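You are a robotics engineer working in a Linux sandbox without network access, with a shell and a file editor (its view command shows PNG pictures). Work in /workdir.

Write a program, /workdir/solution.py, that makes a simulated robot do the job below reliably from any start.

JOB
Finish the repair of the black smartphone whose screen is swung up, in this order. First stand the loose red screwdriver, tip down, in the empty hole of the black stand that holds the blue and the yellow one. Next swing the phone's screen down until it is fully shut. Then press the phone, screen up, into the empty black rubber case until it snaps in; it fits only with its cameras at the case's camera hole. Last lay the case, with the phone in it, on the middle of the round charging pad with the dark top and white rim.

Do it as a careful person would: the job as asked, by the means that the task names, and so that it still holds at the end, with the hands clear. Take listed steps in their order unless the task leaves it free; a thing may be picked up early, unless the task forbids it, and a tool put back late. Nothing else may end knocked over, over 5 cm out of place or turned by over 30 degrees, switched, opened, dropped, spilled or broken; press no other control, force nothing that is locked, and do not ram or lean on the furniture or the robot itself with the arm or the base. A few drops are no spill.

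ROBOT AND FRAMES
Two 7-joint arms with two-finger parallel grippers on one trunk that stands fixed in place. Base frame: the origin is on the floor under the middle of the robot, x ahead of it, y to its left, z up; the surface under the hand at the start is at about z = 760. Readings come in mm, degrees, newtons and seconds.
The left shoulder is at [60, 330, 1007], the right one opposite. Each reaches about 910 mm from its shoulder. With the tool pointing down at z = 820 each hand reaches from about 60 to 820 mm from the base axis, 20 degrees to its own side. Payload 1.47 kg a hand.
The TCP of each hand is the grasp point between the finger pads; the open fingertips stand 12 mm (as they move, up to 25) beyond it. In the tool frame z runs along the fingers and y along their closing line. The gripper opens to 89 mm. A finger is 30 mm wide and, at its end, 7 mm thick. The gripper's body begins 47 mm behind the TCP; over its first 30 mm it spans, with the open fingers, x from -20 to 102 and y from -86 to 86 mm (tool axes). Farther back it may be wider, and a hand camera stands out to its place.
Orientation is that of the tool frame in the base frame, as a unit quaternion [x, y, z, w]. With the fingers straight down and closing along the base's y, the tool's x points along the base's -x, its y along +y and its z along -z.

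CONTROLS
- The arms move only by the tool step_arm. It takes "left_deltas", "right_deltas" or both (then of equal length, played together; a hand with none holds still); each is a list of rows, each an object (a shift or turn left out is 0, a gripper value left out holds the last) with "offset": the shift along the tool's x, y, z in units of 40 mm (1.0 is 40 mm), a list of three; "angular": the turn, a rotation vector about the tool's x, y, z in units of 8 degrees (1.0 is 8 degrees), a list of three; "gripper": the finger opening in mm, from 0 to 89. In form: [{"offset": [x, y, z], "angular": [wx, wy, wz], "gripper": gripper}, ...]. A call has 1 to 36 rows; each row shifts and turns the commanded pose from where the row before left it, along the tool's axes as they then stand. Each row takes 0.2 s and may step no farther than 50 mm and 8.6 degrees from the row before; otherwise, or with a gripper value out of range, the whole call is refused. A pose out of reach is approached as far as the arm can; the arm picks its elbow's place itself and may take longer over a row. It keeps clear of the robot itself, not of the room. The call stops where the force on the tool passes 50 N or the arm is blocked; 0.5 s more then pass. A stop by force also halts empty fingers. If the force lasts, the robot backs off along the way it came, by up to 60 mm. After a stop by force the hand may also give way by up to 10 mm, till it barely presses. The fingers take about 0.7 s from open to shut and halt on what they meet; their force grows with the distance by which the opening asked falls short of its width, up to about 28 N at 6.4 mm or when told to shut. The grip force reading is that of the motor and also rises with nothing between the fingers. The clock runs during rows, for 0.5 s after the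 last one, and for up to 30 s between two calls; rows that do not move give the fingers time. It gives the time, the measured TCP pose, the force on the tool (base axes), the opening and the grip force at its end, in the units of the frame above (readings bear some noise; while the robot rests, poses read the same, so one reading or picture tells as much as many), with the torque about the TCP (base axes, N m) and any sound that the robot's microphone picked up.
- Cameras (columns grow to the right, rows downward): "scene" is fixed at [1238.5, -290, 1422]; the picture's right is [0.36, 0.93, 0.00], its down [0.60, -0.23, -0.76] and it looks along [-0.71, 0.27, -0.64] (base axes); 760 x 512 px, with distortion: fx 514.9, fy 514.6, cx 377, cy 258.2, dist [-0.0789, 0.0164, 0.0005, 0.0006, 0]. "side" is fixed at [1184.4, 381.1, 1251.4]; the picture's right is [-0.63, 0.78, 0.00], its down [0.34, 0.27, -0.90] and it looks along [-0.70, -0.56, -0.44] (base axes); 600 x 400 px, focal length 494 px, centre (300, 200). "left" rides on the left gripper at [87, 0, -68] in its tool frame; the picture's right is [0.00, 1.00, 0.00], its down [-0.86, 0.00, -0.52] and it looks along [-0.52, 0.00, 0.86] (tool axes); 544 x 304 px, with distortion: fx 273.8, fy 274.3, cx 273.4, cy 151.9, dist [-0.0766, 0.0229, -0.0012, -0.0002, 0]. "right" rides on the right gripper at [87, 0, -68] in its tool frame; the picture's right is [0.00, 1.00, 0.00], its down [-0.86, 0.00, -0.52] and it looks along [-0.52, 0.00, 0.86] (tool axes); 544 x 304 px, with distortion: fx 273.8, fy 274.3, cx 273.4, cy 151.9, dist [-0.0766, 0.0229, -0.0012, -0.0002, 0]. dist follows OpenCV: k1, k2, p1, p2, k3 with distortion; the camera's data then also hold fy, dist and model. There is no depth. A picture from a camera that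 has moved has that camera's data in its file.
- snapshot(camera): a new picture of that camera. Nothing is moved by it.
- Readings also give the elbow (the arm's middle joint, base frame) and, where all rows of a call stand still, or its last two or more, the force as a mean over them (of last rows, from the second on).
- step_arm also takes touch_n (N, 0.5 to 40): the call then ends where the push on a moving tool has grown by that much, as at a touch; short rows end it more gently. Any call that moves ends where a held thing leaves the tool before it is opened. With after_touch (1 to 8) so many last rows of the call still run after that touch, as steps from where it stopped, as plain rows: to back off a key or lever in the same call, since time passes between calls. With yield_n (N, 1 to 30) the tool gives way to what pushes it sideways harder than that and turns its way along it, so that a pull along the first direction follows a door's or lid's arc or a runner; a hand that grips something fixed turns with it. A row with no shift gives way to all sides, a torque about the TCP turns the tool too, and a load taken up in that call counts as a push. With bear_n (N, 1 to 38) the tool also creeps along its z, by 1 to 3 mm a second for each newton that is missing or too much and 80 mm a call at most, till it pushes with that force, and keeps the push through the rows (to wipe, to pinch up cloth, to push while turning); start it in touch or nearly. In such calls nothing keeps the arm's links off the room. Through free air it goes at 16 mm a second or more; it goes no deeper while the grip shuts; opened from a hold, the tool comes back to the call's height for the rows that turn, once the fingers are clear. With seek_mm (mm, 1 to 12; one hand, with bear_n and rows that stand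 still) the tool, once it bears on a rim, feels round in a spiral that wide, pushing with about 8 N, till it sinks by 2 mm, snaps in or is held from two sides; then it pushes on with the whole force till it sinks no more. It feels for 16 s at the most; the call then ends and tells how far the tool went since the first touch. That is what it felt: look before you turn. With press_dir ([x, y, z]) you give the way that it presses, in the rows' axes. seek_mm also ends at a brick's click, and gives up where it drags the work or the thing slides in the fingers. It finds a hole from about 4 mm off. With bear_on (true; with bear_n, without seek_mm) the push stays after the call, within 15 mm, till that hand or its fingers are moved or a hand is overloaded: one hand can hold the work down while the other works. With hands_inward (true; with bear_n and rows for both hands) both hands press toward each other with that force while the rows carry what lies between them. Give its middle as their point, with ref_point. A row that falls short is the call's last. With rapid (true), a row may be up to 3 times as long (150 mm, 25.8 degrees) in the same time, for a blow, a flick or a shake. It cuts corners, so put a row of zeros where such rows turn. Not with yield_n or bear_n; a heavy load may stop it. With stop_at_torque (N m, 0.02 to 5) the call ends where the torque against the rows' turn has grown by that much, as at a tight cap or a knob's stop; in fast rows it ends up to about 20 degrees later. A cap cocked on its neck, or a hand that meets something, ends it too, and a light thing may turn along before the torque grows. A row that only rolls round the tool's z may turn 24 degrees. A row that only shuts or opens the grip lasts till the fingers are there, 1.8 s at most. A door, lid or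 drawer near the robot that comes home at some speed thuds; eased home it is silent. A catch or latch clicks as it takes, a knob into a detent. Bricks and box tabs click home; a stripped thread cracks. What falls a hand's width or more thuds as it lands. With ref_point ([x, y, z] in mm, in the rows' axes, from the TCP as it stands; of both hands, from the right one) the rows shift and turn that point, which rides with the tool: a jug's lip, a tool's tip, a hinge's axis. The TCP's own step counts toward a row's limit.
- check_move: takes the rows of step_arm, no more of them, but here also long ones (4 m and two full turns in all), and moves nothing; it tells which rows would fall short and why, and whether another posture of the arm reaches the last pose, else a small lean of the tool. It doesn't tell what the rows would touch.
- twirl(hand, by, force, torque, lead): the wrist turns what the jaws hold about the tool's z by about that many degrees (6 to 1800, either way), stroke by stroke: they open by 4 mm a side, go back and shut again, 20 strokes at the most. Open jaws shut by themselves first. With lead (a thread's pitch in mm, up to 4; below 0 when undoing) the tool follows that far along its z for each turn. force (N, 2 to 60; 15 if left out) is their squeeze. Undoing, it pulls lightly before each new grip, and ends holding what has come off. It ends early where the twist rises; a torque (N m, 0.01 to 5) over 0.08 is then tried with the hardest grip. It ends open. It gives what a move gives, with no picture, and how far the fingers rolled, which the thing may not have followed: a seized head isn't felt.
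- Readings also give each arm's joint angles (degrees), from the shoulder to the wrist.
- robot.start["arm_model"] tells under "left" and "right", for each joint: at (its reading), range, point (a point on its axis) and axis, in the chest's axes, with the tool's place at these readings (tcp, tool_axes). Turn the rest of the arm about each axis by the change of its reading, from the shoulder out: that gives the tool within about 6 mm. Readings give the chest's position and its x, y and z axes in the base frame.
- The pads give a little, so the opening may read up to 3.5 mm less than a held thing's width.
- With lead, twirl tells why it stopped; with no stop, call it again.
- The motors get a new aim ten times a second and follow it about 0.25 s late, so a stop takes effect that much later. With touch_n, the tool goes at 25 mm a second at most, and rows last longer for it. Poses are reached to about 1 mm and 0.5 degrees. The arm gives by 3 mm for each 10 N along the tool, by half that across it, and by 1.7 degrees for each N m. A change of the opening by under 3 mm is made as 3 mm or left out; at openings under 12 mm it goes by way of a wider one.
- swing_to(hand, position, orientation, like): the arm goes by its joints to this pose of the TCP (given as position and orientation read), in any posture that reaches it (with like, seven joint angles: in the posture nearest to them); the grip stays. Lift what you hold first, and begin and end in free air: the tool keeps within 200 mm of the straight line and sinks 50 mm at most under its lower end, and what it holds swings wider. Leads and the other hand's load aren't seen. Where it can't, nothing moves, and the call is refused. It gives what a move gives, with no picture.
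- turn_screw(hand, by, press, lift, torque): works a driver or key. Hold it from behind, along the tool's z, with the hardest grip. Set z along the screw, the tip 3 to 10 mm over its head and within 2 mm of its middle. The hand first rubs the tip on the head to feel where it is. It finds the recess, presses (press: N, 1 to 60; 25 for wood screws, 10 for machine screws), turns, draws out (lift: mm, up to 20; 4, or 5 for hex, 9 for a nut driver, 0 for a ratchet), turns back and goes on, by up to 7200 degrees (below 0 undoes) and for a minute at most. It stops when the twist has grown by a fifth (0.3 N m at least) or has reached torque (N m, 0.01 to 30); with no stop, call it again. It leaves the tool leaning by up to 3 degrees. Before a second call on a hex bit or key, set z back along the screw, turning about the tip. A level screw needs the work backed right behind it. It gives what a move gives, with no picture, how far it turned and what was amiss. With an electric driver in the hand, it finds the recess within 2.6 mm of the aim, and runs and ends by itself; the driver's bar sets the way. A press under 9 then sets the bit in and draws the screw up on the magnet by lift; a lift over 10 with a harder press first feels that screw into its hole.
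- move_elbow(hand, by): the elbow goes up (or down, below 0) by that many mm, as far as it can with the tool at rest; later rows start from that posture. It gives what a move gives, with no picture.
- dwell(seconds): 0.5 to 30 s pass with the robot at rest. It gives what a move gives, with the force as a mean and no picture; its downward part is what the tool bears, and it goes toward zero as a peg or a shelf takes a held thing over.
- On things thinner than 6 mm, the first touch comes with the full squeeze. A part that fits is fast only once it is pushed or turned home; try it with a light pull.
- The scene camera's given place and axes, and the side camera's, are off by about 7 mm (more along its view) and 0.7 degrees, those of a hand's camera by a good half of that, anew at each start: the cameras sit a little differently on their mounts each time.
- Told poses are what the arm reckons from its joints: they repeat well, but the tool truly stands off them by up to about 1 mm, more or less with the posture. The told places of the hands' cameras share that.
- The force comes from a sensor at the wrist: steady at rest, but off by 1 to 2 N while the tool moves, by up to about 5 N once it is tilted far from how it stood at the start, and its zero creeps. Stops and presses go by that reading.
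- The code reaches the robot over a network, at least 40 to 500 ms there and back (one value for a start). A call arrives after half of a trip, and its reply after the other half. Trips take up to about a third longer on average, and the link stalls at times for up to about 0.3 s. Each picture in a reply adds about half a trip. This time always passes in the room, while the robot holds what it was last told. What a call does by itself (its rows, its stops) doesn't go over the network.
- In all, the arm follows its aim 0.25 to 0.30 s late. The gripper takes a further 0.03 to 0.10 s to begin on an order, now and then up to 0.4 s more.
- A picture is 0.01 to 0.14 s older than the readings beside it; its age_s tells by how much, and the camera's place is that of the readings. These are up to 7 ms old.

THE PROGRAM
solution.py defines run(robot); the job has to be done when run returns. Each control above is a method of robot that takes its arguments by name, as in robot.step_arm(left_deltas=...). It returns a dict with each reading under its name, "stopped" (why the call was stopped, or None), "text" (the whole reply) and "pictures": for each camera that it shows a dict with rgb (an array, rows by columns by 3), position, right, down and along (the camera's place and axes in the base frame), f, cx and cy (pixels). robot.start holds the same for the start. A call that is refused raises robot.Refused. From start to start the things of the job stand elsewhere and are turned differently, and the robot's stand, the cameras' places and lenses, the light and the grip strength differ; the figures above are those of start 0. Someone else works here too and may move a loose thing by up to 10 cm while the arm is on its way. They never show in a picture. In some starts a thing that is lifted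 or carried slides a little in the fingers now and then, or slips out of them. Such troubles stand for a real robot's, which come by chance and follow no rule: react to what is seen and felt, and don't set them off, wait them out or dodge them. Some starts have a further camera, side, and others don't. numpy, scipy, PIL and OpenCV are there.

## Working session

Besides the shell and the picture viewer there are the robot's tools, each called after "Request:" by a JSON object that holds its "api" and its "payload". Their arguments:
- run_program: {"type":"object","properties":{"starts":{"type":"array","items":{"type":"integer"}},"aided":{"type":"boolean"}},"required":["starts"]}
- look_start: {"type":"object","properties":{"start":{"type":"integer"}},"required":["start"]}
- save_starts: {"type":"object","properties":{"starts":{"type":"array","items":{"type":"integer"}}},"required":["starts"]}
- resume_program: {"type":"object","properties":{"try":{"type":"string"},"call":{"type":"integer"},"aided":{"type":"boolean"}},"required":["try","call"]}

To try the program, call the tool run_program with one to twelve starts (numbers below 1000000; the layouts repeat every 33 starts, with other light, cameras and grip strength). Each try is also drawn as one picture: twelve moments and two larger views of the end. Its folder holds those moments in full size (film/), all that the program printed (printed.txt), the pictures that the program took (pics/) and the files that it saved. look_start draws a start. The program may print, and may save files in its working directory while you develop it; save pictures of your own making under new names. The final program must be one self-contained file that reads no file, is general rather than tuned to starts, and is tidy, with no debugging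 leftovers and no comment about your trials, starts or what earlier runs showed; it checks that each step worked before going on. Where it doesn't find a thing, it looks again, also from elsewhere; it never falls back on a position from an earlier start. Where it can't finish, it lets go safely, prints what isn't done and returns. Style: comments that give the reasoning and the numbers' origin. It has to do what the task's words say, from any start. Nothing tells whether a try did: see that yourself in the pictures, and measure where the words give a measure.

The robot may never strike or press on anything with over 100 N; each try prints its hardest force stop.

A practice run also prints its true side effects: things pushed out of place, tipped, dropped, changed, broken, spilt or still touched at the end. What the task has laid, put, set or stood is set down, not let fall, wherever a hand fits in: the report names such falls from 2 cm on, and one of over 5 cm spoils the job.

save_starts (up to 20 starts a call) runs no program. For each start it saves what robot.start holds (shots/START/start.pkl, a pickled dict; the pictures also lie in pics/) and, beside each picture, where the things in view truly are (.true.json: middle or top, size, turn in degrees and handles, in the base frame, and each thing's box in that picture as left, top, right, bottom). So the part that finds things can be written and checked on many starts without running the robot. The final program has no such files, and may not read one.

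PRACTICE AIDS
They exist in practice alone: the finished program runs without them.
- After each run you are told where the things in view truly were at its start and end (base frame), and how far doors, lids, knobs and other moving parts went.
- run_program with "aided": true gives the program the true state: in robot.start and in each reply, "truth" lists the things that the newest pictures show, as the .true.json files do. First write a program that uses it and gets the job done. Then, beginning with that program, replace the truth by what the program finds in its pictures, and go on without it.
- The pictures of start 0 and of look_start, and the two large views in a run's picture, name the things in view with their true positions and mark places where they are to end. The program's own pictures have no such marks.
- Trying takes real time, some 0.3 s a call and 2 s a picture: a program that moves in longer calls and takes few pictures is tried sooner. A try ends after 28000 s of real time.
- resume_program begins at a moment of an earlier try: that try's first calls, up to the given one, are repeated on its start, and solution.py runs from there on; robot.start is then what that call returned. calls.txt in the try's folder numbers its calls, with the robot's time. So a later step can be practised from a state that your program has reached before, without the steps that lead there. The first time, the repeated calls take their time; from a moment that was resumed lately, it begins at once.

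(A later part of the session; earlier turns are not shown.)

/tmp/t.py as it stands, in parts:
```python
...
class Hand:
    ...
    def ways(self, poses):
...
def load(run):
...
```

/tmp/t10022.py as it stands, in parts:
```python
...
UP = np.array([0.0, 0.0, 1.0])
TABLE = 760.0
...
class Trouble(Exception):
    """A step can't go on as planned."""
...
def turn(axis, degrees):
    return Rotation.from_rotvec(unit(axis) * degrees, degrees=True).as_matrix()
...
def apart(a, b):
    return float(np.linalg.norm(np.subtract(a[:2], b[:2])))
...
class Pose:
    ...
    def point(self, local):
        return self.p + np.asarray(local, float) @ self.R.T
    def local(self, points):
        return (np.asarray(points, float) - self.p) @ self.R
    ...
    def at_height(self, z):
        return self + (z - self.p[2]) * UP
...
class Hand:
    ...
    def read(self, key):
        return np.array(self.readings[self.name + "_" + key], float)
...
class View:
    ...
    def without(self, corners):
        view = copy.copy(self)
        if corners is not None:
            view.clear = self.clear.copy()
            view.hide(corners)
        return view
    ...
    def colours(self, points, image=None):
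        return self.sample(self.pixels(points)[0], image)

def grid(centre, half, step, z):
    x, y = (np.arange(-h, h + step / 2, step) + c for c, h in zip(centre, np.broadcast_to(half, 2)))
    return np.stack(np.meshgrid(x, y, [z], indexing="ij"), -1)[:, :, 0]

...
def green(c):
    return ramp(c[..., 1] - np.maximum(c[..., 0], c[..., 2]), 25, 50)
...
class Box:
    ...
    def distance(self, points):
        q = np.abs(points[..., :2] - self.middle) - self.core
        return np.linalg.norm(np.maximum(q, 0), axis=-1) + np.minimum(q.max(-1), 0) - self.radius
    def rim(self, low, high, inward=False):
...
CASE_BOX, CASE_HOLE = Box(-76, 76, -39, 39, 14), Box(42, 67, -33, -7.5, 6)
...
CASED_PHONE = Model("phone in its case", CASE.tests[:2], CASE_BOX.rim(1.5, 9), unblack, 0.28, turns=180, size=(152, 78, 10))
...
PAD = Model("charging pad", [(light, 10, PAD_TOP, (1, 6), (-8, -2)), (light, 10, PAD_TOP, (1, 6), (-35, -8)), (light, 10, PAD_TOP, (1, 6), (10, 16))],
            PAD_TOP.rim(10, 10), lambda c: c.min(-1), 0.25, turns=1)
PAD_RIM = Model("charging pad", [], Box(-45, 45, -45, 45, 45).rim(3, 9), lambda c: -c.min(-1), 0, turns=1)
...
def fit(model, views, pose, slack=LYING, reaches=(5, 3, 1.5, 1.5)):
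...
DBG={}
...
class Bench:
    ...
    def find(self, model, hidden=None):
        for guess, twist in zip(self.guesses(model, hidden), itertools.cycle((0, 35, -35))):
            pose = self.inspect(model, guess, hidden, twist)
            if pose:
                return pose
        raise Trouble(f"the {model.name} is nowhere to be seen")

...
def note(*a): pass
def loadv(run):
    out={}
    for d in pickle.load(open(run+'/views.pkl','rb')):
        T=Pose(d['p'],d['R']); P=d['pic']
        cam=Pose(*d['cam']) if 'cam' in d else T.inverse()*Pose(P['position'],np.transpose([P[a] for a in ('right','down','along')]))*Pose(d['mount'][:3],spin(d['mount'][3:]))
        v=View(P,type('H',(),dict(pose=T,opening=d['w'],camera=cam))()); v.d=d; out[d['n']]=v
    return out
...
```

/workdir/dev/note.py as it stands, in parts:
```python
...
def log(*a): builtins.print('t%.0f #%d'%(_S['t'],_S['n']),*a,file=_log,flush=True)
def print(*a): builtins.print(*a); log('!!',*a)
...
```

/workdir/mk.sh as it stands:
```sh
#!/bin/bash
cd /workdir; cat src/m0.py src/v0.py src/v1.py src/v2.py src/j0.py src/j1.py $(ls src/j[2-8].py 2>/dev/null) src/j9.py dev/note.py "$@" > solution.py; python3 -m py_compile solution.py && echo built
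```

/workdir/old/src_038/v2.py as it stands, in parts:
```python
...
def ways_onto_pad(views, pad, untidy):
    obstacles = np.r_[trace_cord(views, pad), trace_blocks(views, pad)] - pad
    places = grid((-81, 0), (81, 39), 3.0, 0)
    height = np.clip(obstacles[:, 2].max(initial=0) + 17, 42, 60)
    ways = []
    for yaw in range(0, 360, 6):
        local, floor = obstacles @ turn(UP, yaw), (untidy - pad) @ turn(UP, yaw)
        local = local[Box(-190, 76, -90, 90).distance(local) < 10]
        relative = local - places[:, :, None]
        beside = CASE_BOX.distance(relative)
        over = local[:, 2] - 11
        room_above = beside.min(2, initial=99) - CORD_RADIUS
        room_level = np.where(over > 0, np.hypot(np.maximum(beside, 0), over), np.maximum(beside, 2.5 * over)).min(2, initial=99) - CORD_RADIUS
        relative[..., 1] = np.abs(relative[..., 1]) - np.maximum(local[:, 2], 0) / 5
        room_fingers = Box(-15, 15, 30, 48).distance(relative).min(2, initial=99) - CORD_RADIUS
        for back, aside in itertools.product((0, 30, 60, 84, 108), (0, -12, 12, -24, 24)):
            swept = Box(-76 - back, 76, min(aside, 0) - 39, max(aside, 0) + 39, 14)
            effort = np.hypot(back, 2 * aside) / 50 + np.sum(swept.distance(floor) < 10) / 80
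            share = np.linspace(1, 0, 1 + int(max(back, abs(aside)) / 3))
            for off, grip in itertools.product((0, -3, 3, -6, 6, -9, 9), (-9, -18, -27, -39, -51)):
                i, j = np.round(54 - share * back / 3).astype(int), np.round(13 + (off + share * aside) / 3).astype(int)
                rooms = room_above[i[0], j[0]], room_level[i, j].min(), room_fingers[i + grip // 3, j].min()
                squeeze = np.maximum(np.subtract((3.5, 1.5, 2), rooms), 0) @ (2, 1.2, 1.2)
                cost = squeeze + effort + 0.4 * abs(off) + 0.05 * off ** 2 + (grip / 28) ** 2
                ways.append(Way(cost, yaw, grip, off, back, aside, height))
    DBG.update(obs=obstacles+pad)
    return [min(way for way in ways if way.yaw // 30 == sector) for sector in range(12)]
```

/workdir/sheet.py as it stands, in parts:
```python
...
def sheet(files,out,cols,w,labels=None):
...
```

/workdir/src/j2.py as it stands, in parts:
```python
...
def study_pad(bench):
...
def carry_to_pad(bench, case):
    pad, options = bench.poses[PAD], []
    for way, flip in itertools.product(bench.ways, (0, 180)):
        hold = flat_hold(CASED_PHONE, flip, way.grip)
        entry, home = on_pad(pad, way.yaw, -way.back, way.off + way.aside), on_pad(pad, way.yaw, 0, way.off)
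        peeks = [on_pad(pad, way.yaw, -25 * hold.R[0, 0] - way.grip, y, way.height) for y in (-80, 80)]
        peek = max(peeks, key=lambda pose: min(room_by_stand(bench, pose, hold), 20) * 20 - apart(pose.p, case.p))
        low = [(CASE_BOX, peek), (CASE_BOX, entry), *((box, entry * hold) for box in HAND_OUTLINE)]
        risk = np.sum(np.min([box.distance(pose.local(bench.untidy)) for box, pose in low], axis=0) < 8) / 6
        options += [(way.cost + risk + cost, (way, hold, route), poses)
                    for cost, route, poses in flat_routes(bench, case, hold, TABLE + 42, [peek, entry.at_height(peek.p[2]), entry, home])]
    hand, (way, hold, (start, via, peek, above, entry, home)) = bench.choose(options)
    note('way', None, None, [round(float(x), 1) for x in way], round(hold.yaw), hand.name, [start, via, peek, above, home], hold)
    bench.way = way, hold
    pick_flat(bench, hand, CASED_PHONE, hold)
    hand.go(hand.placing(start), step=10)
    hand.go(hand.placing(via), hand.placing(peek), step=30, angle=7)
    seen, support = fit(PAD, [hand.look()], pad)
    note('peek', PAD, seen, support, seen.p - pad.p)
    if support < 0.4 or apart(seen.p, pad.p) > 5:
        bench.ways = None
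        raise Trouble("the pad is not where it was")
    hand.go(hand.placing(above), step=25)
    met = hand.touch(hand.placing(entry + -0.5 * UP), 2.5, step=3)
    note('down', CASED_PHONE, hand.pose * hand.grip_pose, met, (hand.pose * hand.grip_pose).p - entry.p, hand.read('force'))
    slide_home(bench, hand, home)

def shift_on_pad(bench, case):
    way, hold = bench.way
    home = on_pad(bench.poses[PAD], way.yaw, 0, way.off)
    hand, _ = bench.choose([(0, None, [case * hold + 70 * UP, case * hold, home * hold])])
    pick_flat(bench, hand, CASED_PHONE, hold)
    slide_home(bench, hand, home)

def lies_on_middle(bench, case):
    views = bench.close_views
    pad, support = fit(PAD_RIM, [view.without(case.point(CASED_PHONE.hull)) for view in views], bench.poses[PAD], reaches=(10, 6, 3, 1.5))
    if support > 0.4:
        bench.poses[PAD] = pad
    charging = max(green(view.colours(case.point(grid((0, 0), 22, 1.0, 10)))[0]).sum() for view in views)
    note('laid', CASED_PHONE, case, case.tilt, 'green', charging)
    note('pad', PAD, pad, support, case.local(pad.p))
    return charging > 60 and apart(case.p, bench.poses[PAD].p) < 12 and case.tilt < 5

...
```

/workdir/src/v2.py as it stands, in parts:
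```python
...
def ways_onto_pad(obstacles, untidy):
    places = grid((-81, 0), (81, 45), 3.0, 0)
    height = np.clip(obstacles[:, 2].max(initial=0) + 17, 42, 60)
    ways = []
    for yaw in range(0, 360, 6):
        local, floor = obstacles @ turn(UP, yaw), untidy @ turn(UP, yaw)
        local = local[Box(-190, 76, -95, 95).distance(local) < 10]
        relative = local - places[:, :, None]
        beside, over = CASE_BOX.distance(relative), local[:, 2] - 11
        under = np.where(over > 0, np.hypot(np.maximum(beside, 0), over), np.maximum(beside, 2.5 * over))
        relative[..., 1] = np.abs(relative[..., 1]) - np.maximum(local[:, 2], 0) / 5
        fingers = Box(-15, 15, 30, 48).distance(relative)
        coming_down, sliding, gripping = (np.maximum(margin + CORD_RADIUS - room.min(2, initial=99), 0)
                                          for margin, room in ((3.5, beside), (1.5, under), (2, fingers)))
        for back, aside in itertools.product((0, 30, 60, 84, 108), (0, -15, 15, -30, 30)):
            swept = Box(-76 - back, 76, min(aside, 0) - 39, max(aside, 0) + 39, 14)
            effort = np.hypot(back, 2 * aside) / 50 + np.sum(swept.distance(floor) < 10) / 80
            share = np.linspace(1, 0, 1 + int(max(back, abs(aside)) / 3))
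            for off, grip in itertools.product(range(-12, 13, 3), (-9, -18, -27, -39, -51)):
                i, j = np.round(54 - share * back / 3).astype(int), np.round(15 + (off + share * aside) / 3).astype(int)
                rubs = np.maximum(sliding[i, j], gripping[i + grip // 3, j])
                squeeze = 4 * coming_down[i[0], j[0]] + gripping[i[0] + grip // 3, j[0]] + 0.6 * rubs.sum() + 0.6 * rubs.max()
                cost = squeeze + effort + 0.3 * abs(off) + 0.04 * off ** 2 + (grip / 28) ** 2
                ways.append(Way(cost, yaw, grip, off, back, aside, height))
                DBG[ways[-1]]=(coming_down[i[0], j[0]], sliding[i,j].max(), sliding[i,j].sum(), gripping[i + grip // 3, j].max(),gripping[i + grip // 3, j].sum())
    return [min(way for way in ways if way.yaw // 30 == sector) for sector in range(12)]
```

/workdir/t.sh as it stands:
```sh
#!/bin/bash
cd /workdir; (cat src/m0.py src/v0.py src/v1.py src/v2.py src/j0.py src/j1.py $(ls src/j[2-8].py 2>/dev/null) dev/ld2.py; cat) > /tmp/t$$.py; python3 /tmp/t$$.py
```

```bash
cd /workdir && python3 - <<'EOF'
s=open('src/v2.py').read()
s=s.replace("(81, 45), 3.0","(81, 39), 3.0").replace("np.round(15 + (off","np.round(13 + (off").replace("range(-12, 13, 3)","range(-9, 10, 3)").replace("-95, 95","-90, 90")
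s=s.replace("squeeze = 4 * coming_down[i[0], j[0]] + gripping[i[0] + grip // 3, j[0]] + 0.6 * rubs.sum() + 0.6 * rubs.max()","squeeze = 4 * coming_down[i[0], j[0]] + 2 * gripping[i[0] + grip // 3, j[0]] + 0.6 * rubs.sum()")
s=s.replace("0.3 * abs(off) + 0.04 * off ** 2","0.4 * abs(off) + 0.05 * off ** 2")
open('src/v2.py','w').write(s)
EOF
./t.sh <<'EOF'
import time
P=pickle.load(open('dev/pads.pkl','rb'))
ims=[];lab=[]
for k in (0,3,10,12,13,14,15,16,19,20,24,25,27):
    d=P[k]; t=time.time(); W=sorted(ways_onto_pad(np.r_[d['cord'],d['blocks']],d['untidy']))
    print(k,'%.1fs'%(time.time()-t),' | '.join('%.1f y%d g%d o%d b%d a%d'%w[:6]+(' '+str(np.array(DBG[w])) if max(DBG[w])>0.5 else '') for w in W[:3]))
    if k in (13,15,25,3,10,20):
        w=W[0]; im=np.zeros((600,600,3),np.uint8)+60; im[150:451,150:451]=d['im']
        px=lambda p:(int(p[1]+300),int(p[0]+300))
        for p in d['untidy']:
            if np.hypot(*p[:2])>165: cv2.circle(im,px(p),1,(200,200,200),-1)
        for p in d['cord']: cv2.circle(im,px(p),1,(0,0,255) if p[2]<13.5 else (0,255,0),-1)
        for (a,b),c in (((-w.back,w.off+w.aside),(255,255,0)),((0,w.off),(0,255,255))):
            T=Pose(turn(UP,w.yaw)@[a,b,0],turn(UP,w.yaw))
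            for p in T.point(np.c_[CASE_BOX.rim(0,0)[:,:3]]): cv2.circle(im,px(p),1,c,-1)
            for s in (-1,1): cv2.line(im,px(T.point([w.grip-15,s*43,0])),px(T.point([w.grip+15,s*43,0])),c,5)
        ims.append(im); lab.append(k)
sheet(ims,'v/a.png',3,600,lab)
EOF
```

```text
0 4.2s 4.1 y270 g-18 o0 b0 a15 [0.  0.  0.  2.7 2.7] | 4.5 y264 g-18 o0 b0 a15 [0.  2.6 3.2 2.  2. ] | 5.1 y102 g-18 o-3 b0 a-15 [0.  0.  0.  1.5 1.5]
3 5.9s 2.2 y246 g-9 o0 b84 a0 | 2.6 y234 g-18 o0 b84 a0 | 3.9 y270 g-27 o0 b84 a0
10 4.6s 3.6 y198 g-27 o0 b108 a0 | 3.9 y210 g-27 o0 b108 a0 | 4.1 y18 g-27 o0 b84 a0
12 4.8s 2.6 y264 g-9 o0 b0 a15 | 2.9 y270 g-18 o0 b0 a15 | 3.2 y102 g-9 o-3 b0 a0
13 4.6s 22.0 y252 g-39 o-9 b0 a-30 [ 0.   6.5 14.8  6.5 10.6] | 33.1 y234 g-51 o-6 b30 a-30 [ 0.  12.7 33.6  9.3 31.1] | 38.2 y48 g-27 o9 b30 a30 [ 0.  14.5 42.7 13.5 41.9]
14 4.8s 4.2 y240 g-27 o0 b30 a-15 | 5.0 y234 g-27 o-3 b0 a-15 | 8.7 y30 g-18 o6 b0 a15 [0.  3.2 3.3 3.2 3.3]
15 6.5s 13.1 y294 g-39 o6 b30 a30 [0.  3.5 5.3 1.7 1.7] | 13.5 y300 g-39 o6 b0 a30 [0.  2.5 3.4 4.8 7.1] | 24.6 y144 g-39 o-9 b0 a-15 [ 0.   9.8 21.   8.7 18.6]
16 4.9s 5.8 y264 g-18 o3 b0 a15 [0.  1.1 1.1 2.  2. ] | 7.2 y270 g-9 o3 b0 a15 [0.  0.  0.  4.1 5.2] | 7.9 y102 g-9 o-6 b0 a-15 [0.  1.9 1.9 1.2 1.2]
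19 5.1s 2.6 y192 g-9 o0 b60 a15 | 3.4 y210 g-18 o0 b84 a0 [0.  0.  0.  0.8 0.8] | 7.8 y240 g-51 o0 b60 a30
20 5.3s 17.8 y246 g-27 o-9 b0 a-30 [0.  4.  8.8 4.7 7.2] | 20.6 y234 g-51 o-3 b30 a-30 [ 0.   7.8 14.3  9.2 18.9] | 25.7 y42 g-18 o9 b0 a15 [ 0.  10.9 25.8 10.9 25.5]
24 4.9s 14.4 y246 g-27 o-6 b0 a-30 [0.  3.8 6.8 5.2 9. ] | 19.4 y234 g-51 o0 b30 a-30 [ 0.   9.4 19.5  8.1 17.1] | 22.6 y42 g-18 o9 b0 a15 [ 0.   9.5 20.1  8.9 19.9]
25 5.3s 10.2 y240 g-39 o3 b30 a30 [0.  2.4 5.1 1.1 1.1] | 10.9 y234 g-27 o6 b30 a30 [0.  2.  3.7 0.1 0.1] | 25.1 y204 g-9 o6 b60 a30 [ 0.  3. 29.  0.  0.]
27 5.9s 8.4 y264 g-18 o6 b0 a15 [0.  0.7 0.7 2.1 2.1] | 10.0 y270 g-9 o6 b0 a15 [0.  0.  0.  4.3 5.6] | 11.8 y96 g-9 o-6 b0 a-15 [0.  1.5 1.5 5.7 8.4]
```

View /workdir/v/a.png

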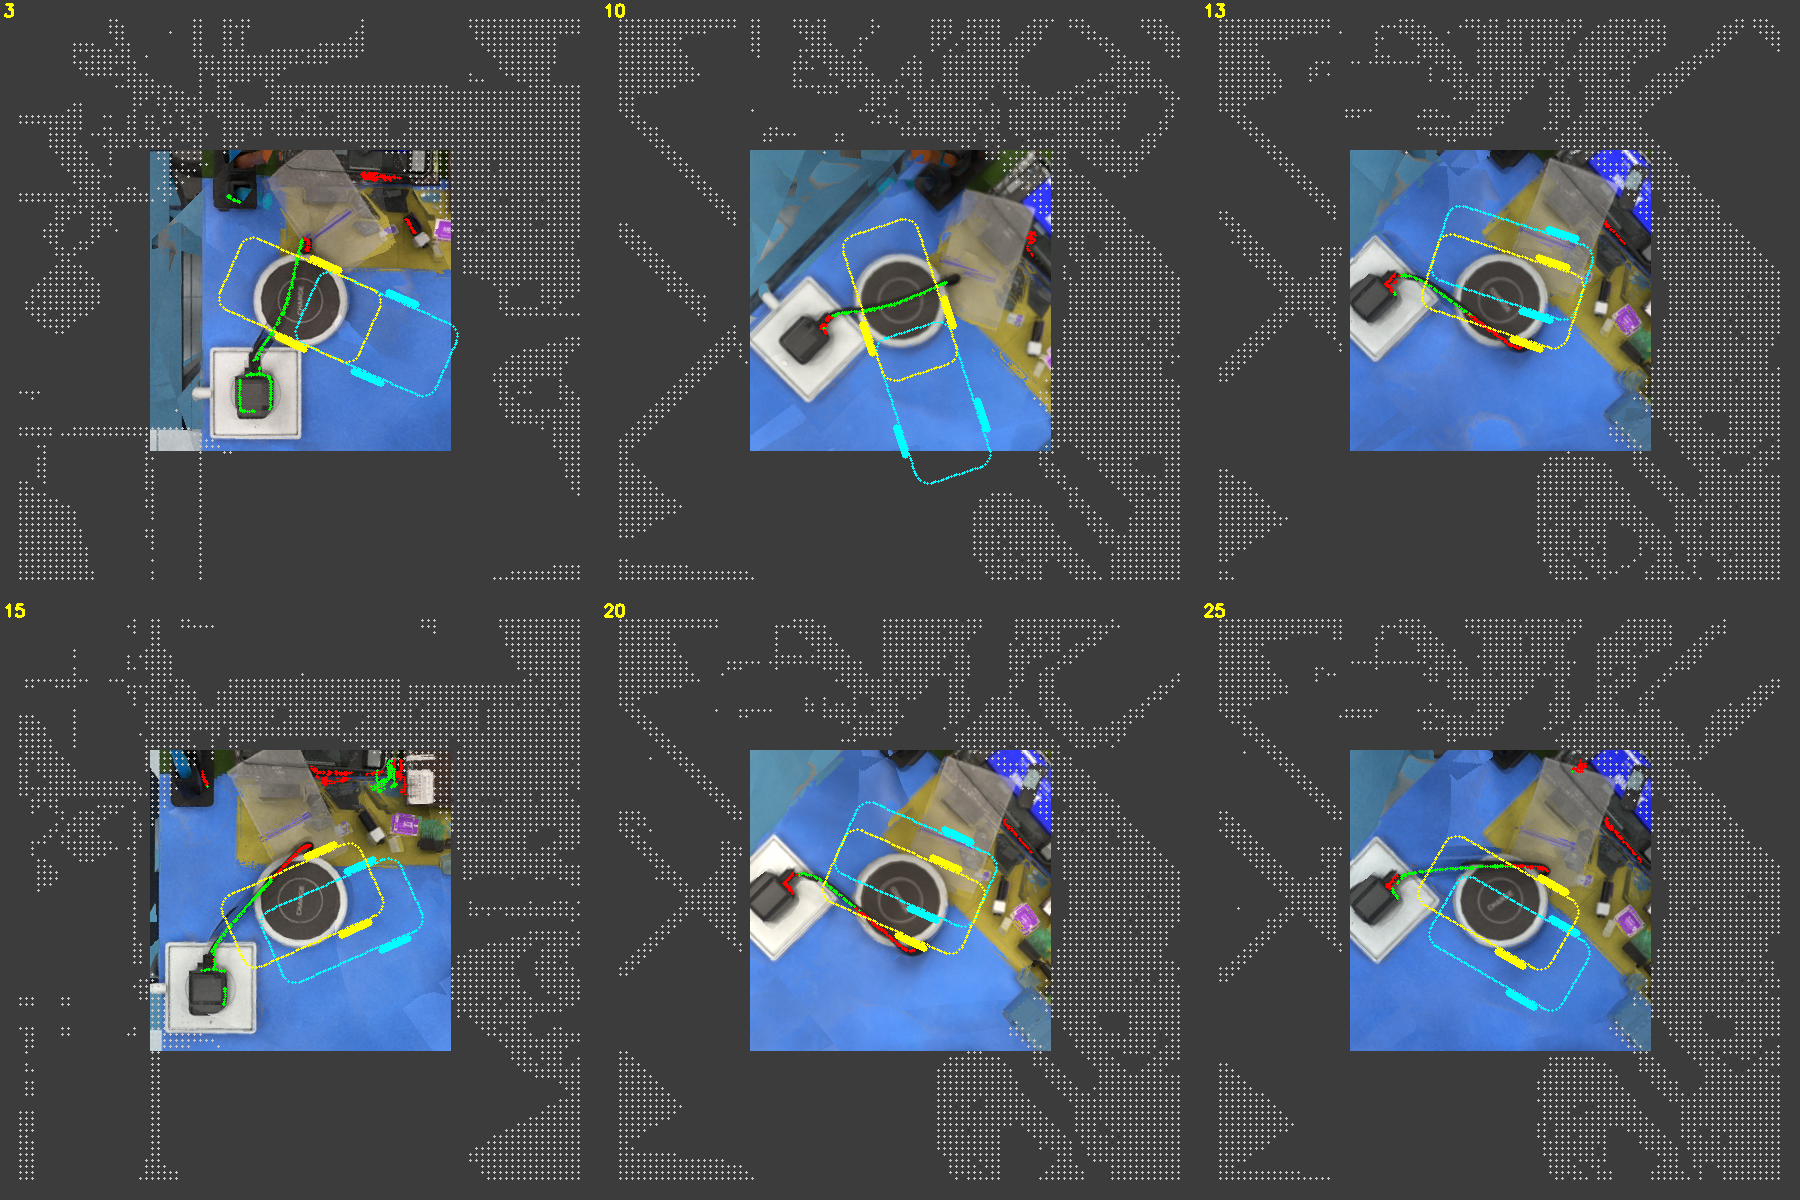

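```bash
cd /workdir && python3 - <<'EOF'
s=open('src/v2.py').read()
s=s.replace("rubs = np.maximum(sliding[i, j], gripping[i + grip // 3, j])","rubs = sliding[i, j] + gripping[i + grip // 3, j]")
s=s.replace("+ 0.6 * rubs.sum()","+ 0.5 * rubs.sum()")
open('src/v2.py','w').write(s)
EOF
./t.sh <<'EOF'
import time,re
P=pickle.load(open('dev/pads.pkl','rb'))
for k in (0,12,13,15,16,20,24,25,27):
    d=P[k]; t=time.time(); W=sorted(ways_onto_pad(np.r_[d['cord'],d['blocks']],d['untidy']))
    print(k,'%.1fs'%(time.time()-t),' | '.join('%.1f y%d g%d o%d b%d a%d'%w[:6]+(' '+str(np.array(DBG[w])) if max(DBG[w])>0.5 else '') for w in W[:3]))
for run in sorted(glob.glob('runs/03[1-7]_*'))+['runs/024_start13','runs/025_start20']:
    L=open(run+'/log.txt').read()
    ms=list(re.finditer(r't\d+ #(\d+) laid phone in its case \[(.*?)\] yaw (\S+).*\n.*pad charging pad \[(.*?)\] yaw \S+ ERR \[(.*?)\]',L))
    if not ms: continue
    V=loadv(run); ns=sorted(V)
    for m in ms:
        n=int(m[1]); case=Pose(np.array(m[2].split(),float),turn(UP,float(m[3]))); tp=np.array(m[4].split(),float)-np.array(m[5].split(),float)
        vs=[V[x].without(case.point(CASED_PHONE.hull)) for x in [x for x in ns if x<=n][-2:]]
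        R=sorted((fit(PAD_RIM,vs,Pose(p,np.eye(3)).at_height(TABLE),reaches=(6,3,1.5,1.5)) for p in case.point(grid((0,0),(24,8),8.0,0)).reshape(-1,3)),key=lambda e:-e[1])
        other=[r for r in R if apart(r[0].p,R[0][0].p)>5]
        print(run[5:],n,'true',case.local(tp)[:2],'found',case.local(R[0][0].p)[:2],round(R[0][1],2),'next',round(other[0][1],2) if other else None)
EOF
```

```text
0 4.4s 3.8 y270 g-18 o0 b0 a15 [0.  0.  0.  2.7 2.7] | 4.5 y264 g-18 o3 b0 a15 [0.  0.6 0.6 0.  0. ] | 4.9 y102 g-18 o-3 b0 a-15 [0.  0.  0.  1.5 1.5]
12 4.8s 2.7 y264 g-9 o0 b0 a15 | 2.8 y270 g-18 o0 b0 a15 | 3.2 y102 g-9 o-3 b0 a0
13 4.8s 25.1 y252 g-51 o-9 b30 a-30 [ 0.   6.5 14.8  3.6  4.2] | 37.6 y270 g-39 o-6 b30 a-30 [ 0.9 11.  46.3  0.   0. ] | 43.0 y234 g-51 o-9 b30 a-30 [ 0.   9.7 20.9 11.3 34.6]
15 6.4s 13.4 y294 g-39 o6 b30 a30 [0.  3.5 5.3 1.7 1.7] | 14.3 y300 g-39 o9 b0 a30 [0.  1.  1.  2.3 2.3] | 30.5 y138 g-9 o-9 b0 a-15 [ 0.   4.6  6.3 12.6 34.5]
16 4.9s 6.1 y264 g-18 o3 b0 a15 [0.  1.1 1.1 2.  2. ] | 6.7 y270 g-9 o3 b0 a15 [0.  0.  0.  4.1 5.2] | 8.0 y96 g-9 o-6 b0 a-15 [0.  0.  0.  2.4 2.4]
20 4.3s 19.5 y246 g-39 o-9 b0 a-30 [0.  4.  8.8 3.5 4. ] | 23.6 y234 g-27 o-9 b0 a-15 [ 0.   1.8  1.8  9.  23.7] | 30.0 y54 g-9 o9 b0 a15 [ 0.   1.8  1.8 13.1 38.2]
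24 4.4s 15.2 y246 g-51 o-6 b0 a-30 [0.  3.8 6.8 1.1 1.5] | 20.0 y234 g-18 o-9 b0 a-15 [ 0.   0.4  0.4  8.5 18.7] | 25.6 y48 g-9 o9 b0 a15 [ 0.   4.8  6.6 10.7 24.7]
25 5.3s 10.3 y240 g-39 o3 b30 a30 [0.  2.4 5.1 1.1 1.1] | 10.6 y234 g-27 o6 b30 a30 [0.  2.  3.7 0.1 0.1] | 21.6 y204 g-9 o0 b60 a30 [ 0.   3.  36.1  0.   0. ]
27 5.5s 8.5 y264 g-18 o6 b0 a15 [0.  0.7 0.7 2.1 2.1] | 9.5 y270 g-9 o6 b0 a15 [0.  0.  0.  4.3 5.6] | 11.6 y96 g-9 o-9 b0 a-15 [0.  0.  0.  2.7 2.7]
031_start12 195 true [ 0.1 -3.2] found [-1.7 -2.5] 1.0 next 0.65
031_start14 276 true [2.6 9.6] found [-1.4  8. ] 0.93 next 0.46
031_start8 162 true [1.1 0.2] found [1.9 1. ] 1.0 next 0.25
031_start9 235 true [  3.7 -13. ] found [  2.5 -15.5] 1.0 next 0.3
031_start9 263 true [1.  3.5] found [-0.2  4.9] 1.0 next 0.63
032_start11 178 true [-2.8 -1.5] found [-1.2 -0.3] 1.0 next 0.1
032_start14 193 true [1. 0.] found [ 0.4 -1. ] 0.93 next 0.4
032_start16 265 true [ 0.3 -6.2] found [ 1.2 -7.4] 0.97 next 0.66
032_start4 162 true [-95.6   4.8] found [ 35.5 -10.3] 0.38 next 0.33
032_start4 172 true [-90.2   5.7] found [ 7.5 -5.4] 0.36 next 0.36
032_start4 201 true [-0.9 -0.4] found [-2.2 -0.5] 1.0 next 0.73
032_start5 193 true [-2.3  0.1] found [-2.3 -0.5] 1.0 next 0.28
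032_start6 264 true [ 1.3 -0.9] found [-1.  -0.5] 1.0 next 0.47
033_start18 181 true [-1.4 -2.5] found [-1.6 -2.1] 0.89 next 0.48
033_start19 189 true [-1.9  0.7] found [-2.7 -0.5] 1.0 next 0.27
033_start22 248 true [-0.9 -1.8] found [-3.6 -0.7] 0.91 next 0.57
033_start24 214 true [-5.1  6.3] found [-4.3  8.6] 0.79 next 0.62
033_start26 252 true [-1.  -0.1] found [-1.5 -0.5] 1.0 next 0.56
033_start27 249 true [ 1.2 -9.8] found [ 0.9 -9.8] 0.76 next 0.42
034_start15 292 true [44.4 -7.2] found [42.2 -8.2] 0.5 next 0.47
034_start15 296 true [44.5 -7.1] found [42.2 -8.1] 0.49 next 0.41
034_start15 325 true [  6.8 -13.8] found [  6.3 -14.7] 0.79 next 0.19
034_start25 183 true [ 13.7 -11.5] found [ 11.8 -13.3] 0.94 next 0.25
024_start13 173 true [-4.1  7.2] found [-3.6  9.8] 0.88 next 0.5
025_start20 148 true [2.5 5.6] found [1.9 7.4] 0.85 next 0.61
```

```bash
cd /workdir && python3 - <<'EOF'
import re
s=open('src/v2.py').read()
s=re.sub(r"\n +DBG\[ways.*","",s)
open('src/v2.py','w').write(s)
s=open('src/j2.py').read()
a=s.index('def lies_on_middle')
s=s[:a]+'''def lies_on_middle(bench, case, within):
    views = [view.without(case.point(CASED_PHONE.hull)) for view in bench.close_views]
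    starts = case.point(grid((0, 0), (24, 8), 8.0, 0)).reshape(-1, 3)
    pad, support = max((fit(PAD_RIM, views, Pose(start, np.eye(3)).at_height(TABLE), reaches=(6, 3, 1.5, 1.5)) for start in starts),
                       key=lambda entry: entry[1])
    if support > 0.7:
        bench.poses[PAD] = pad
    charging = max(green(view.colours(case.point(grid((0, 0), 22, 1.0, 10)))[0]).sum() for view in views)
    note('laid', CASED_PHONE, case, case.tilt, 'green', charging)
    note('pad', PAD, pad, support, case.local(pad.p))
    return charging > 60 and apart(case.p, bench.poses[PAD].p) < within and case.tilt < 5

def lay_on_pad(bench):
    if not bench.ways:
        study_pad(bench)
    case, within = bench.find(CASED_PHONE), 14
    if not (bench.way and CASE_BOX.distance(case.local(bench.poses[PAD].p)) < 36 and bench.attempt != 3):
        carry_to_pad(bench, case)
    elif lies_on_middle(bench, case, within):
        return
    else:
        shift_on_pad(bench, case)
        within = 18
    if not lies_on_middle(bench, bench.find(CASED_PHONE), within):
        raise Trouble("the case isn't flat on the middle of the pad")
'''
s=s.replace("axis=0) < 8) / 6","axis=0) < 15) / 6")
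open('src/j2.py','w').write(s)
EOF
./mk.sh
```

```text
built
```

Request:
{"api": "run_program", "payload": {"starts": [46,48,53,57,58,56], "aided": true}}

```text
start 46: the program ran to its end; ended at 452 s after 215 calls; force stops 0; side effects: none; picture: runs/039_start46/film.png
truly, at the start (base frame, mm): red precision screwdriver middle [608.0, 241.0, 766.0], turned -135.0 degrees; front driver stand hole top [440.0, -143.0, 764.0], turned -135.0 degrees; phone screen middle [565.0, 88.0, 804.0], turned to 95.0 degrees (shut 0.0, open 115.0); black phone case middle [368.0, -30.0, 765.0], turned -49.0 degrees; charging pad top [638.0, -185.0, 770.0], turned 40.0 degrees; blue precision screwdriver middle [463.0, -163.0, 819.0], turned -135.0 degrees; yellow precision screwdriver middle [483.0, -182.0, 819.0], turned -135.0 degrees; black driver stand middle [460.0, -163.0, 781.0], turned -135.0 degrees; black phone battery middle [535.0, 122.0, 763.0], turned -143.0 degrees; black smartphone middle [542.0, 118.0, 763.0], turned -143.0 degrees; screen connector middle [560.0, 108.0, 764.0], turned to 0.0 degrees (shut 0.0, open 45.0); grey loudspeaker middle [544.0, -120.0, 763.0], turned -135.0 degrees; battery connector middle [543.0, 94.0, 764.0], turned to 0.0 degrees (shut 0.0, open 45.0); black speaker module middle [525.0, -51.0, 772.0], turned 163.0 degrees; clear zip bag middle [566.0, -125.0, 766.0], its own corners [[523.0, -68.0, 773.0], [495.0, -136.0, 770.0], [610.0, -182.0, 761.0], [636.0, -113.0, 761.0]], 100% lying open; red phone battery middle [521.0, -49.0, 768.0], turned -139.0 degrees
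truly, at the end (base frame, mm): red precision screwdriver middle [438.0, -141.0, 819.0], turned -7.0 degrees; front driver stand hole top [440.0, -143.0, 764.0], turned -135.0 degrees; phone screen middle [629.0, -184.0, 779.0], turned to -0.0 degrees (shut 0.0, open 115.0); black phone case middle [629.0, -184.0, 775.0], turned 78.0 degrees; charging pad top [638.0, -185.0, 770.0], turned 37.0 degrees; yellow precision screwdriver middle [483.0, -182.0, 819.0], turned -135.0 degrees; blue precision screwdriver middle [463.0, -162.0, 819.0], turned -135.0 degrees; black driver stand middle [460.0, -162.0, 781.0], turned -135.0 degrees; wireless charging pad plug middle [636.0, -311.0, 772.0], turned -135.0 degrees
truly, parts that move: phone screen turns from 0 (shut) to 115 (open) degrees: 95 at the start, -0 to 95 on the way, -0 at the end; screen connector turns from 0 (shut) to 45 (open) degrees: 0 at the start, 0 to 0 on the way, 0 at the end; battery connector turns from 0 (shut) to 45 (open) degrees: 0 at the start, 0 to 0 on the way, 0 at the end; case side button slides from 0 (shut) to 1 (open) mm: -0 at the start, -0 to -0 on the way, -0 at the end; right mouse button slides from 0 (shut) to 1 (open) mm: -0 at the start, -0 to -0 on the way, -0 at the end; left mouse button slides from 0 (shut) to 1 (open) mm: -0 at the start, -0 to -0 on the way, -0 at the end; mouse wheel turns from 0 (shut) to 360 (open) degrees: -0 at the start, -0 to -0 on the way, -0 at the end; phone power key slides from 0 (shut) to 1 (open) mm: -0 at the start, -0 to -0 on the way, -0 at the end

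start 48: the program ran to its end; ended at 749 s after 459 calls; force stops 0; side effects: none; picture: runs/039_start48/film.png
truly, at the start (base frame, mm): red precision screwdriver middle [310.0, 350.0, 766.0], turned -90.0 degrees; front driver stand hole top [462.0, -40.0, 764.0], turned -90.0 degrees; phone screen middle [388.0, 211.0, 804.0], turned to 95.0 degrees (shut 0.0, open 115.0); black phone case middle [298.0, 9.0, 765.0], turned -72.0 degrees; charging pad top [632.0, 70.0, 770.0], turned 174.0 degrees; blue precision screwdriver middle [492.0, -38.0, 819.0], turned -90.0 degrees; yellow precision screwdriver middle [520.0, -38.0, 819.0], turned -90.0 degrees; black driver stand middle [490.0, -40.0, 781.0], turned -90.0 degrees; black speaker module middle [458.0, 85.0, 772.0], turned -152.0 degrees; grey loudspeaker middle [519.0, 50.0, 763.0], turned -90.0 degrees; red phone battery middle [453.0, 84.0, 768.0], turned -94.0 degrees; opened phone middle [463.0, 83.0, 767.0], turned -94.0 degrees; clear zip bag middle [540.0, 57.0, 765.0], its own corners [[469.0, 61.0, 775.0], [502.0, -4.0, 767.0], [612.0, 53.0, 761.0], [578.0, 118.0, 763.0]], 100% lying open; flat screen pouch middle [463.0, 84.0, 762.0], turned -89.0 degrees; black sub board middle [529.0, 90.0, 762.0], turned -90.0 degrees; wireless charging pad cord middle [626.0, 31.0, 785.0]
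truly, at the end (base frame, mm): red precision screwdriver middle [300.0, 351.0, 766.0], turned -91.0 degrees; front driver stand hole top [462.0, -40.0, 764.0], turned -90.0 degrees; phone screen middle [388.0, 211.0, 804.0], turned to 95.0 degrees (shut 0.0, open 115.0); black phone case middle [298.0, 9.0, 765.0], turned -72.0 degrees; charging pad top [632.0, 70.0, 770.0], turned 174.0 degrees; right mouse button middle [348.0, 540.0, 780.0], slid to -0.0 (shut 0.0, open 1.0); black computer mouse middle [324.0, 523.0, 777.0], turned -112.0 degrees; left mouse button middle [321.0, 551.0, 781.0], slid to -0.0 (shut 0.0, open 1.0); microscope head middle [438.0, 741.0, 972.0], slid to -0.0 (shut 0.0, open 50.0); mouse wheel middle [335.0, 550.0, 778.0], turned to -0.0 degrees (shut 0.0, open 360.0); patterned cloth scrap middle [319.0, 500.0, 760.0], its own corners [[305.0, 575.0, 760.0], [251.0, 464.0, 760.0], [334.0, 424.0, 760.0], [388.0, 535.0, 760.0]], 100% lying open; black card tray middle [482.0, 414.0, 772.0], turned -19.0 degrees; stripped phone chassis middle [479.0, 456.0, 769.0], turned -88.0 degrees; green main board middle [489.0, 462.0, 772.0], turned -110.0 degrees; white paper slip middle [461.0, 420.0, 760.0], its own corners [[424.0, 492.0, 760.0], [413.0, 356.0, 760.0], [497.0, 349.0, 760.0], [508.0, 485.0, 760.0]], 100% lying open; black back cover middle [470.0, 438.0, 763.0], turned -86.0 degrees
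truly, parts that move: phone screen turns from 0 (shut) to 115 (open) degrees: 95 at the start, 95 to 95 on the way, 95 at the end; right mouse button slides from 0 (shut) to 1 (open) mm: -0 at the start, -0 to -0 on the way, -0 at the end; left mouse button slides from 0 (shut) to 1 (open) mm: -0 at the start, -0 to -0 on the way, -0 at the end; microscope head slides from 0 (shut) to 50 (open) mm: -0 at the start, -0 to -0 on the way, -0 at the end; mouse wheel turns from 0 (shut) to 360 (open) degrees: -0 at the start, -0 to -0 on the way, -0 at the end; battery connector turns from 0 (shut) to 45 (open) degrees: 0 at the start, 0 to 0 on the way, 0 at the end; screen connector turns from 0 (shut) to 45 (open) degrees: 0 at the start, 0 to 0 on the way, 0 at the end
Trying to stand the red screwdriver in its hole: the right arm can't carry the screwdriver to the stand.
Trying to stand the red screwdriver in its hole: the right arm can't carry the screwdriver to the stand.
Trying to stand the red screwdriver in its hole: the right arm can't carry the screwdriver to the stand.
Trying to stand the red screwdriver in its hole: the right arm can't carry the screwdriver to the stand.
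Trying to stand the red screwdriver in its hole: the right arm can't carry the screwdriver to the stand.
Trying to stand the red screwdriver in its hole: the right arm can't carry the screwdriver to the stand.
Trying to stand the red screwdriver in its hole: the red screwdriver slipped out of the fingers.
Trying to stand the red screwdriver in its hole: the right arm can't carry the screwdriver to the stand.
Trying to stand the red screwdriver in its hole: the right arm can't carry the screwdriver to the stand.
Trying to stand the red screwdriver in its hole: the red screwdriver slipped out of the fingers.
Not done: stand the red screwdriver in its hole; shut the phone's screen; press the phone into its case; lay the case on the charging pad.

start 53: the program ran to its end; ended at 367 s after 171 calls; force stops 0; side effects: none; picture: runs/039_start53/film.png
truly, at the start (base frame, mm): red precision screwdriver middle [643.0, 205.0, 766.0], turned -135.0 degrees; front driver stand hole top [475.0, -178.0, 764.0], turned -135.0 degrees; phone screen middle [600.0, 52.0, 804.0], turned to 95.0 degrees (shut 0.0, open 115.0); black phone case middle [443.0, 1.0, 765.0], turned 129.0 degrees; charging pad top [674.0, -219.0, 770.0], turned 33.0 degrees; blue precision screwdriver middle [498.0, -198.0, 819.0], turned -135.0 degrees; yellow precision screwdriver middle [518.0, -218.0, 819.0], turned -135.0 degrees; black phone battery middle [570.0, 87.0, 763.0], turned -143.0 degrees; black smartphone middle [577.0, 82.0, 763.0], turned -143.0 degrees; black driver stand middle [495.0, -198.0, 781.0], turned -135.0 degrees; screen connector middle [595.0, 72.0, 764.0], turned to 0.0 degrees (shut 0.0, open 45.0); battery connector middle [578.0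, 59.0, 764.0], turned to 0.0 degrees (shut 0.0, open 45.0); grey loudspeaker middle [579.0, -155.0, 763.0], turned -135.0 degrees; clear zip bag middle [601.0, -160.0, 766.0], its own corners [[557.0, -104.0, 774.0], [530.0, -173.0, 770.0], [645.0, -217.0, 761.0], [672.0, -148.0, 761.0]], 100% lying open; black speaker module middle [560.0, -87.0, 772.0], turned 163.0 degrees; opened phone middle [564.0, -92.0, 767.0], turned -139.0 degrees
truly, at the end (base frame, mm): red precision screwdriver middle [476.0, -174.0, 819.0], turned -5.0 degrees; front driver stand hole top [475.0, -178.0, 764.0], turned -135.0 degrees; phone screen middle [667.0, -216.0, 779.0], turned to -0.0 degrees (shut 0.0, open 115.0); black phone case middle [667.0, -216.0, 775.0], turned 66.0 degrees; charging pad top [674.0, -219.0, 770.0], turned 32.0 degrees; yellow precision screwdriver middle [518.0, -218.0, 819.0], turned -135.0 degrees; blue precision screwdriver middle [498.0, -198.0, 819.0], turned -135.0 degrees; black driver stand middle [495.0, -198.0, 781.0], turned -135.0 degrees; square processor chip middle [640.0, 534.0, 763.0], turned -127.0 degrees
truly, parts that move: phone screen turns from 0 (shut) to 115 (open) degrees: 95 at the start, -0 to 95 on the way, -0 at the end; screen connector turns from 0 (shut) to 45 (open) degrees: 0 at the start, 0 to 0 on the way, 0 at the end; battery connector turns from 0 (shut) to 45 (open) degrees: 0 at the start, 0 to 0 on the way, 0 at the end; case side button slides from 0 (shut) to 1 (open) mm: -0 at the start, -0 to -0 on the way, -0 at the end; right mouse button slides from 0 (shut) to 1 (open) mm: -0 at the start, -0 to -0 on the way, -0 at the end; left mouse button slides from 0 (shut) to 1 (open) mm: -0 at the start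, -0 to -0 on the way, -0 at the end; mouse wheel turns from 0 (shut) to 360 (open) degrees: -0 at the start, -0 to -0 on the way, -0 at the end; phone power key slides from 0 (shut) to 1 (open) mm: -0 at the start, -0 to -0 on the way, -0 at the end

start 57: the program ran to its end; ended at 464 s after 223 calls; force stops 0; side effects: none; picture: runs/039_start57/film.png
truly, at the start (base frame, mm): red precision screwdriver middle [608.0, 241.0, 766.0], turned -135.0 degrees; front driver stand hole top [440.0, -143.0, 764.0], turned -135.0 degrees; phone screen middle [565.0, 88.0, 804.0], turned to 95.0 degrees (shut 0.0, open 115.0); black phone case middle [371.0, 3.0, 765.0], turned -29.0 degrees; charging pad top [639.0, -183.0, 770.0], turned 30.0 degrees; blue precision screwdriver middle [463.0, -163.0, 819.0], turned -135.0 degrees; yellow precision screwdriver middle [483.0, -182.0, 819.0], turned -135.0 degrees; black driver stand middle [460.0, -163.0, 781.0], turned -135.0 degrees; grey loudspeaker middle [544.0, -120.0, 763.0], turned -135.0 degrees; clear zip bag middle [565.0, -126.0, 766.0], its own corners [[519.0, -72.0, 774.0], [495.0, -142.0, 769.0], [610.0, -181.0, 761.0], [635.0, -112.0, 762.0]], 100% lying open; black phone battery middle [535.0, 122.0, 763.0], turned -143.0 degrees; black speaker module middle [525.0, -51.0, 772.0], turned 163.0 degrees; opened phone middle [528.0, -56.0, 767.0], turned -139.0 degrees; red phone battery middle [521.0, -49.0, 768.0], turned -139.0 degrees; flat screen pouch middle [529.0, -56.0, 762.0], turned -134.0 degrees; black smartphone middle [542.0, 118.0, 763.0], turned -143.0 degrees
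truly, at the end (base frame, mm): red precision screwdriver middle [441.0, -148.0, 818.0], turned 18.0 degrees; front driver stand hole top [440.0, -143.0, 764.0], turned -135.0 degrees; phone screen middle [633.0, -179.0, 778.0], turned to -0.0 degrees (shut 0.0, open 115.0); black phone case middle [633.0, -179.0, 775.0], turned 59.0 degrees; charging pad top [639.0, -184.0, 770.0], turned 28.0 degrees; yellow precision screwdriver middle [483.0, -182.0, 819.0], turned -135.0 degrees; blue precision screwdriver middle [463.0, -163.0, 819.0], turned -135.0 degrees; black driver stand middle [460.0, -163.0, 781.0], turned -135.0 degrees; wireless charging pad plug middle [636.0, -311.0, 772.0], turned -135.0 degrees
truly, parts that move: phone screen turns from 0 (shut) to 115 (open) degrees: 95 at the start, -0 to 95 on the way, -0 at the end; battery connector turns from 0 (shut) to 45 (open) degrees: 0 at the start, 0 to 0 on the way, 0 at the end; screen connector turns from 0 (shut) to 45 (open) degrees: 0 at the start, 0 to 0 on the way, 0 at the end; case side button slides from 0 (shut) to 1 (open) mm: -0 at the start, -0 to -0 on the way, -0 at the end; right mouse button slides from 0 (shut) to 1 (open) mm: -0 at the start, -0 to -0 on the way, -0 at the end; left mouse button slides from 0 (shut) to 1 (open) mm: -0 at the start, -0 to -0 on the way, -0 at the end; mouse wheel turns from 0 (shut) to 360 (open) degrees: -0 at the start, -0 to -0 on the way, -0 at the end; phone power key slides from 0 (shut) to 1 (open) mm: -0 at the start, -0 to -0 on the way, -0 at the end
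Trying to stand the red screwdriver in its hole: the red screwdriver is not where it was.
Trying to press the phone into its case: the fingers shut to 0 mm, not on the shut phone.

start 58: the program ran to its end; ended at 381 s after 164 calls; force stops 0; side effects: none; picture: runs/039_start58/film.png
truly, at the start (base frame, mm): red precision screwdriver middle [608.0, 241.0, 766.0], turned -135.0 degrees; front driver stand hole top [440.0, -143.0, 764.0], turned -135.0 degrees; phone screen middle [565.0, 88.0, 804.0], turned to 95.0 degrees (shut 0.0, open 115.0); black phone case middle [421.0, 30.0, 765.0], turned -46.0 degrees; charging pad top [637.0, -187.0, 770.0], turned 125.0 degrees; blue precision screwdriver middle [463.0, -163.0, 819.0], turned -135.0 degrees; yellow precision screwdriver middle [483.0, -182.0, 819.0], turned -135.0 degrees; black driver stand middle [460.0, -163.0, 781.0], turned -135.0 degrees; grey loudspeaker middle [544.0, -120.0, 763.0], turned -135.0 degrees; black speaker module middle [525.0, -51.0, 772.0], turned 163.0 degrees; red phone battery middle [521.0, -49.0, 768.0], turned -139.0 degrees; opened phone middle [528.0, -56.0, 767.0], turned -139.0 degrees; clear zip bag middle [565.0, -127.0, 766.0], its own corners [[519.0, -72.0, 774.0], [494.0, -141.0, 769.0], [611.0, -183.0, 761.0], [624.0, -119.0, 775.0]], 100% lying open; wireless charging pad cord middle [606.0, -209.0, 785.0]; flat screen pouch middle [529.0, -56.0, 762.0], turned -134.0 degrees; black sub board middle [579.0, -98.0, 762.0], turned -135.0 degrees
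truly, at the end (base frame, mm): red precision screwdriver middle [440.0, -147.0, 819.0], turned 0.0 degrees; front driver stand hole top [440.0, -143.0, 764.0], turned -135.0 degrees; phone screen middle [642.0, -189.0, 778.0], turned to -0.0 degrees (shut 0.0, open 115.0); black phone case middle [642.0, -189.0, 775.0], turned 60.0 degrees; charging pad top [637.0, -187.0, 770.0], turned 125.0 degrees; yellow precision screwdriver middle [483.0, -182.0, 819.0], turned -135.0 degrees; blue precision screwdriver middle [463.0, -163.0, 819.0], turned -135.0 degrees; black driver stand middle [460.0, -163.0, 781.0], turned -135.0 degrees; black memory chip middle [605.0, 600.0, 763.0], turned -104.0 degrees; wireless charging pad plug middle [636.0, -311.0, 772.0], turned -135.0 degrees
truly, parts that move: phone screen turns from 0 (shut) to 115 (open) degrees: 95 at the start, -0 to 95 on the way, -0 at the end; case side button slides from 0 (shut) to 1 (open) mm: -0 at the start, -0 to -0 on the way, -0 at the end; battery connector turns from 0 (shut) to 45 (open) degrees: 0 at the start, 0 to 0 on the way, 0 at the end; screen connector turns from 0 (shut) to 45 (open) degrees: 0 at the start, 0 to 0 on the way, 0 at the end; right mouse button slides from 0 (shut) to 1 (open) mm: -0 at the start, -0 to -0 on the way, -0 at the end; left mouse button slides from 0 (shut) to 1 (open) mm: -0 at the start, -0 to -0 on the way, -0 at the end; mouse wheel turns from 0 (shut) to 360 (open) degrees: -0 at the start, -0 to -0 on the way, -0 at the end; alcohol pump dish slides from 0 (shut) to 6 (open) mm: -0 at the start, -0 to -0 on the way, -0 at the end

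start 56: the program ran to its end; ended at 373 s after 173 calls; force stops 0; side effects: none; picture: runs/039_start56/film.png
truly, at the start (base frame, mm): red precision screwdriver middle [608.0, 241.0, 766.0], turned -135.0 degrees; front driver stand hole top [440.0, -143.0, 764.0], turned -135.0 degrees; phone screen middle [565.0, 88.0, 804.0], turned to 95.0 degrees (shut 0.0, open 115.0); black phone case middle [380.0, -6.0, 765.0], turned 136.0 degrees; charging pad top [612.0, -206.0, 770.0], turned 133.0 degrees; blue precision screwdriver middle [463.0, -163.0, 819.0], turned -135.0 degrees; yellow precision screwdriver middle [483.0, -183.0, 819.0], turned -135.0 degrees; black driver stand middle [460.0, -163.0, 781.0], turned -135.0 degrees; black speaker module middle [525.0, -53.0, 772.0], turned 164.0 degrees; clear zip bag middle [532.0, -157.0, 770.0], its own corners [[492.0, -110.0, 781.0], [487.0, -171.0, 785.0], [589.0, -200.0, 761.0], [568.0, -151.0, 767.0]], 70% lying open; red phone battery middle [521.0, -51.0, 768.0], turned -138.0 degrees; opened phone middle [528.0, -59.0, 767.0], turned -138.0 degrees; case side button middle [374.0, -53.0, 765.0], slid to -0.0 (shut 0.0, open 1.0); grey loudspeaker middle [544.0, -120.0, 763.0], turned -137.0 degrees; flat screen pouch middle [529.0, -56.0, 762.0], turned -134.0 degrees; black phone battery middle [535.0, 122.0, 763.0], turned -143.0 degrees
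truly, at the end (base frame, mm): red precision screwdriver middle [440.0, -149.0, 817.0], turned 1.0 degrees; front driver stand hole top [440.0, -143.0, 764.0], turned -135.0 degrees; phone screen middle [612.0, -205.0, 778.0], turned to -0.0 degrees (shut 0.0, open 115.0); black phone case middle [612.0, -205.0, 775.0], turned 30.0 degrees; charging pad top [612.0, -206.0, 770.0], turned 133.0 degrees; yellow precision screwdriver middle [483.0, -183.0, 819.0], turned -135.0 degrees; blue precision screwdriver middle [463.0, -163.0, 819.0], turned -135.0 degrees; black driver stand middle [460.0, -163.0, 781.0], turned -135.0 degrees; wireless charging pad plug middle [636.0, -311.0, 772.0], turned -135.0 degrees
truly, parts that move: phone screen turns from 0 (shut) to 115 (open) degrees: 95 at the start, -0 to 95 on the way, -0 at the end; case side button slides from 0 (shut) to 1 (open) mm: -0 at the start, -0 to -0 on the way, -0 at the end; screen connector turns from 0 (shut) to 45 (open) degrees: 0 at the start, 0 to 0 on the way, 0 at the end; battery connector turns from 0 (shut) to 45 (open) degrees: 0 at the start, 0 to 0 on the way, 0 at the end; right mouse button slides from 0 (shut) to 1 (open) mm: -0 at the start, -0 to -0 on the way, -0 at the end; phone power key slides from 0 (shut) to 1 (open) mm: -0 at the start, -0 to -0 on the way, -0 at the end; alcohol pump dish slides from 0 (shut) to 6 (open) mm: -0 at the start, -0 to -0 on the way, -0 at the end; fifth organiser lid turns from 0 (shut) to 120 (open) degrees: -0 at the start, -0 to -0 on the way, -0 at the end
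```

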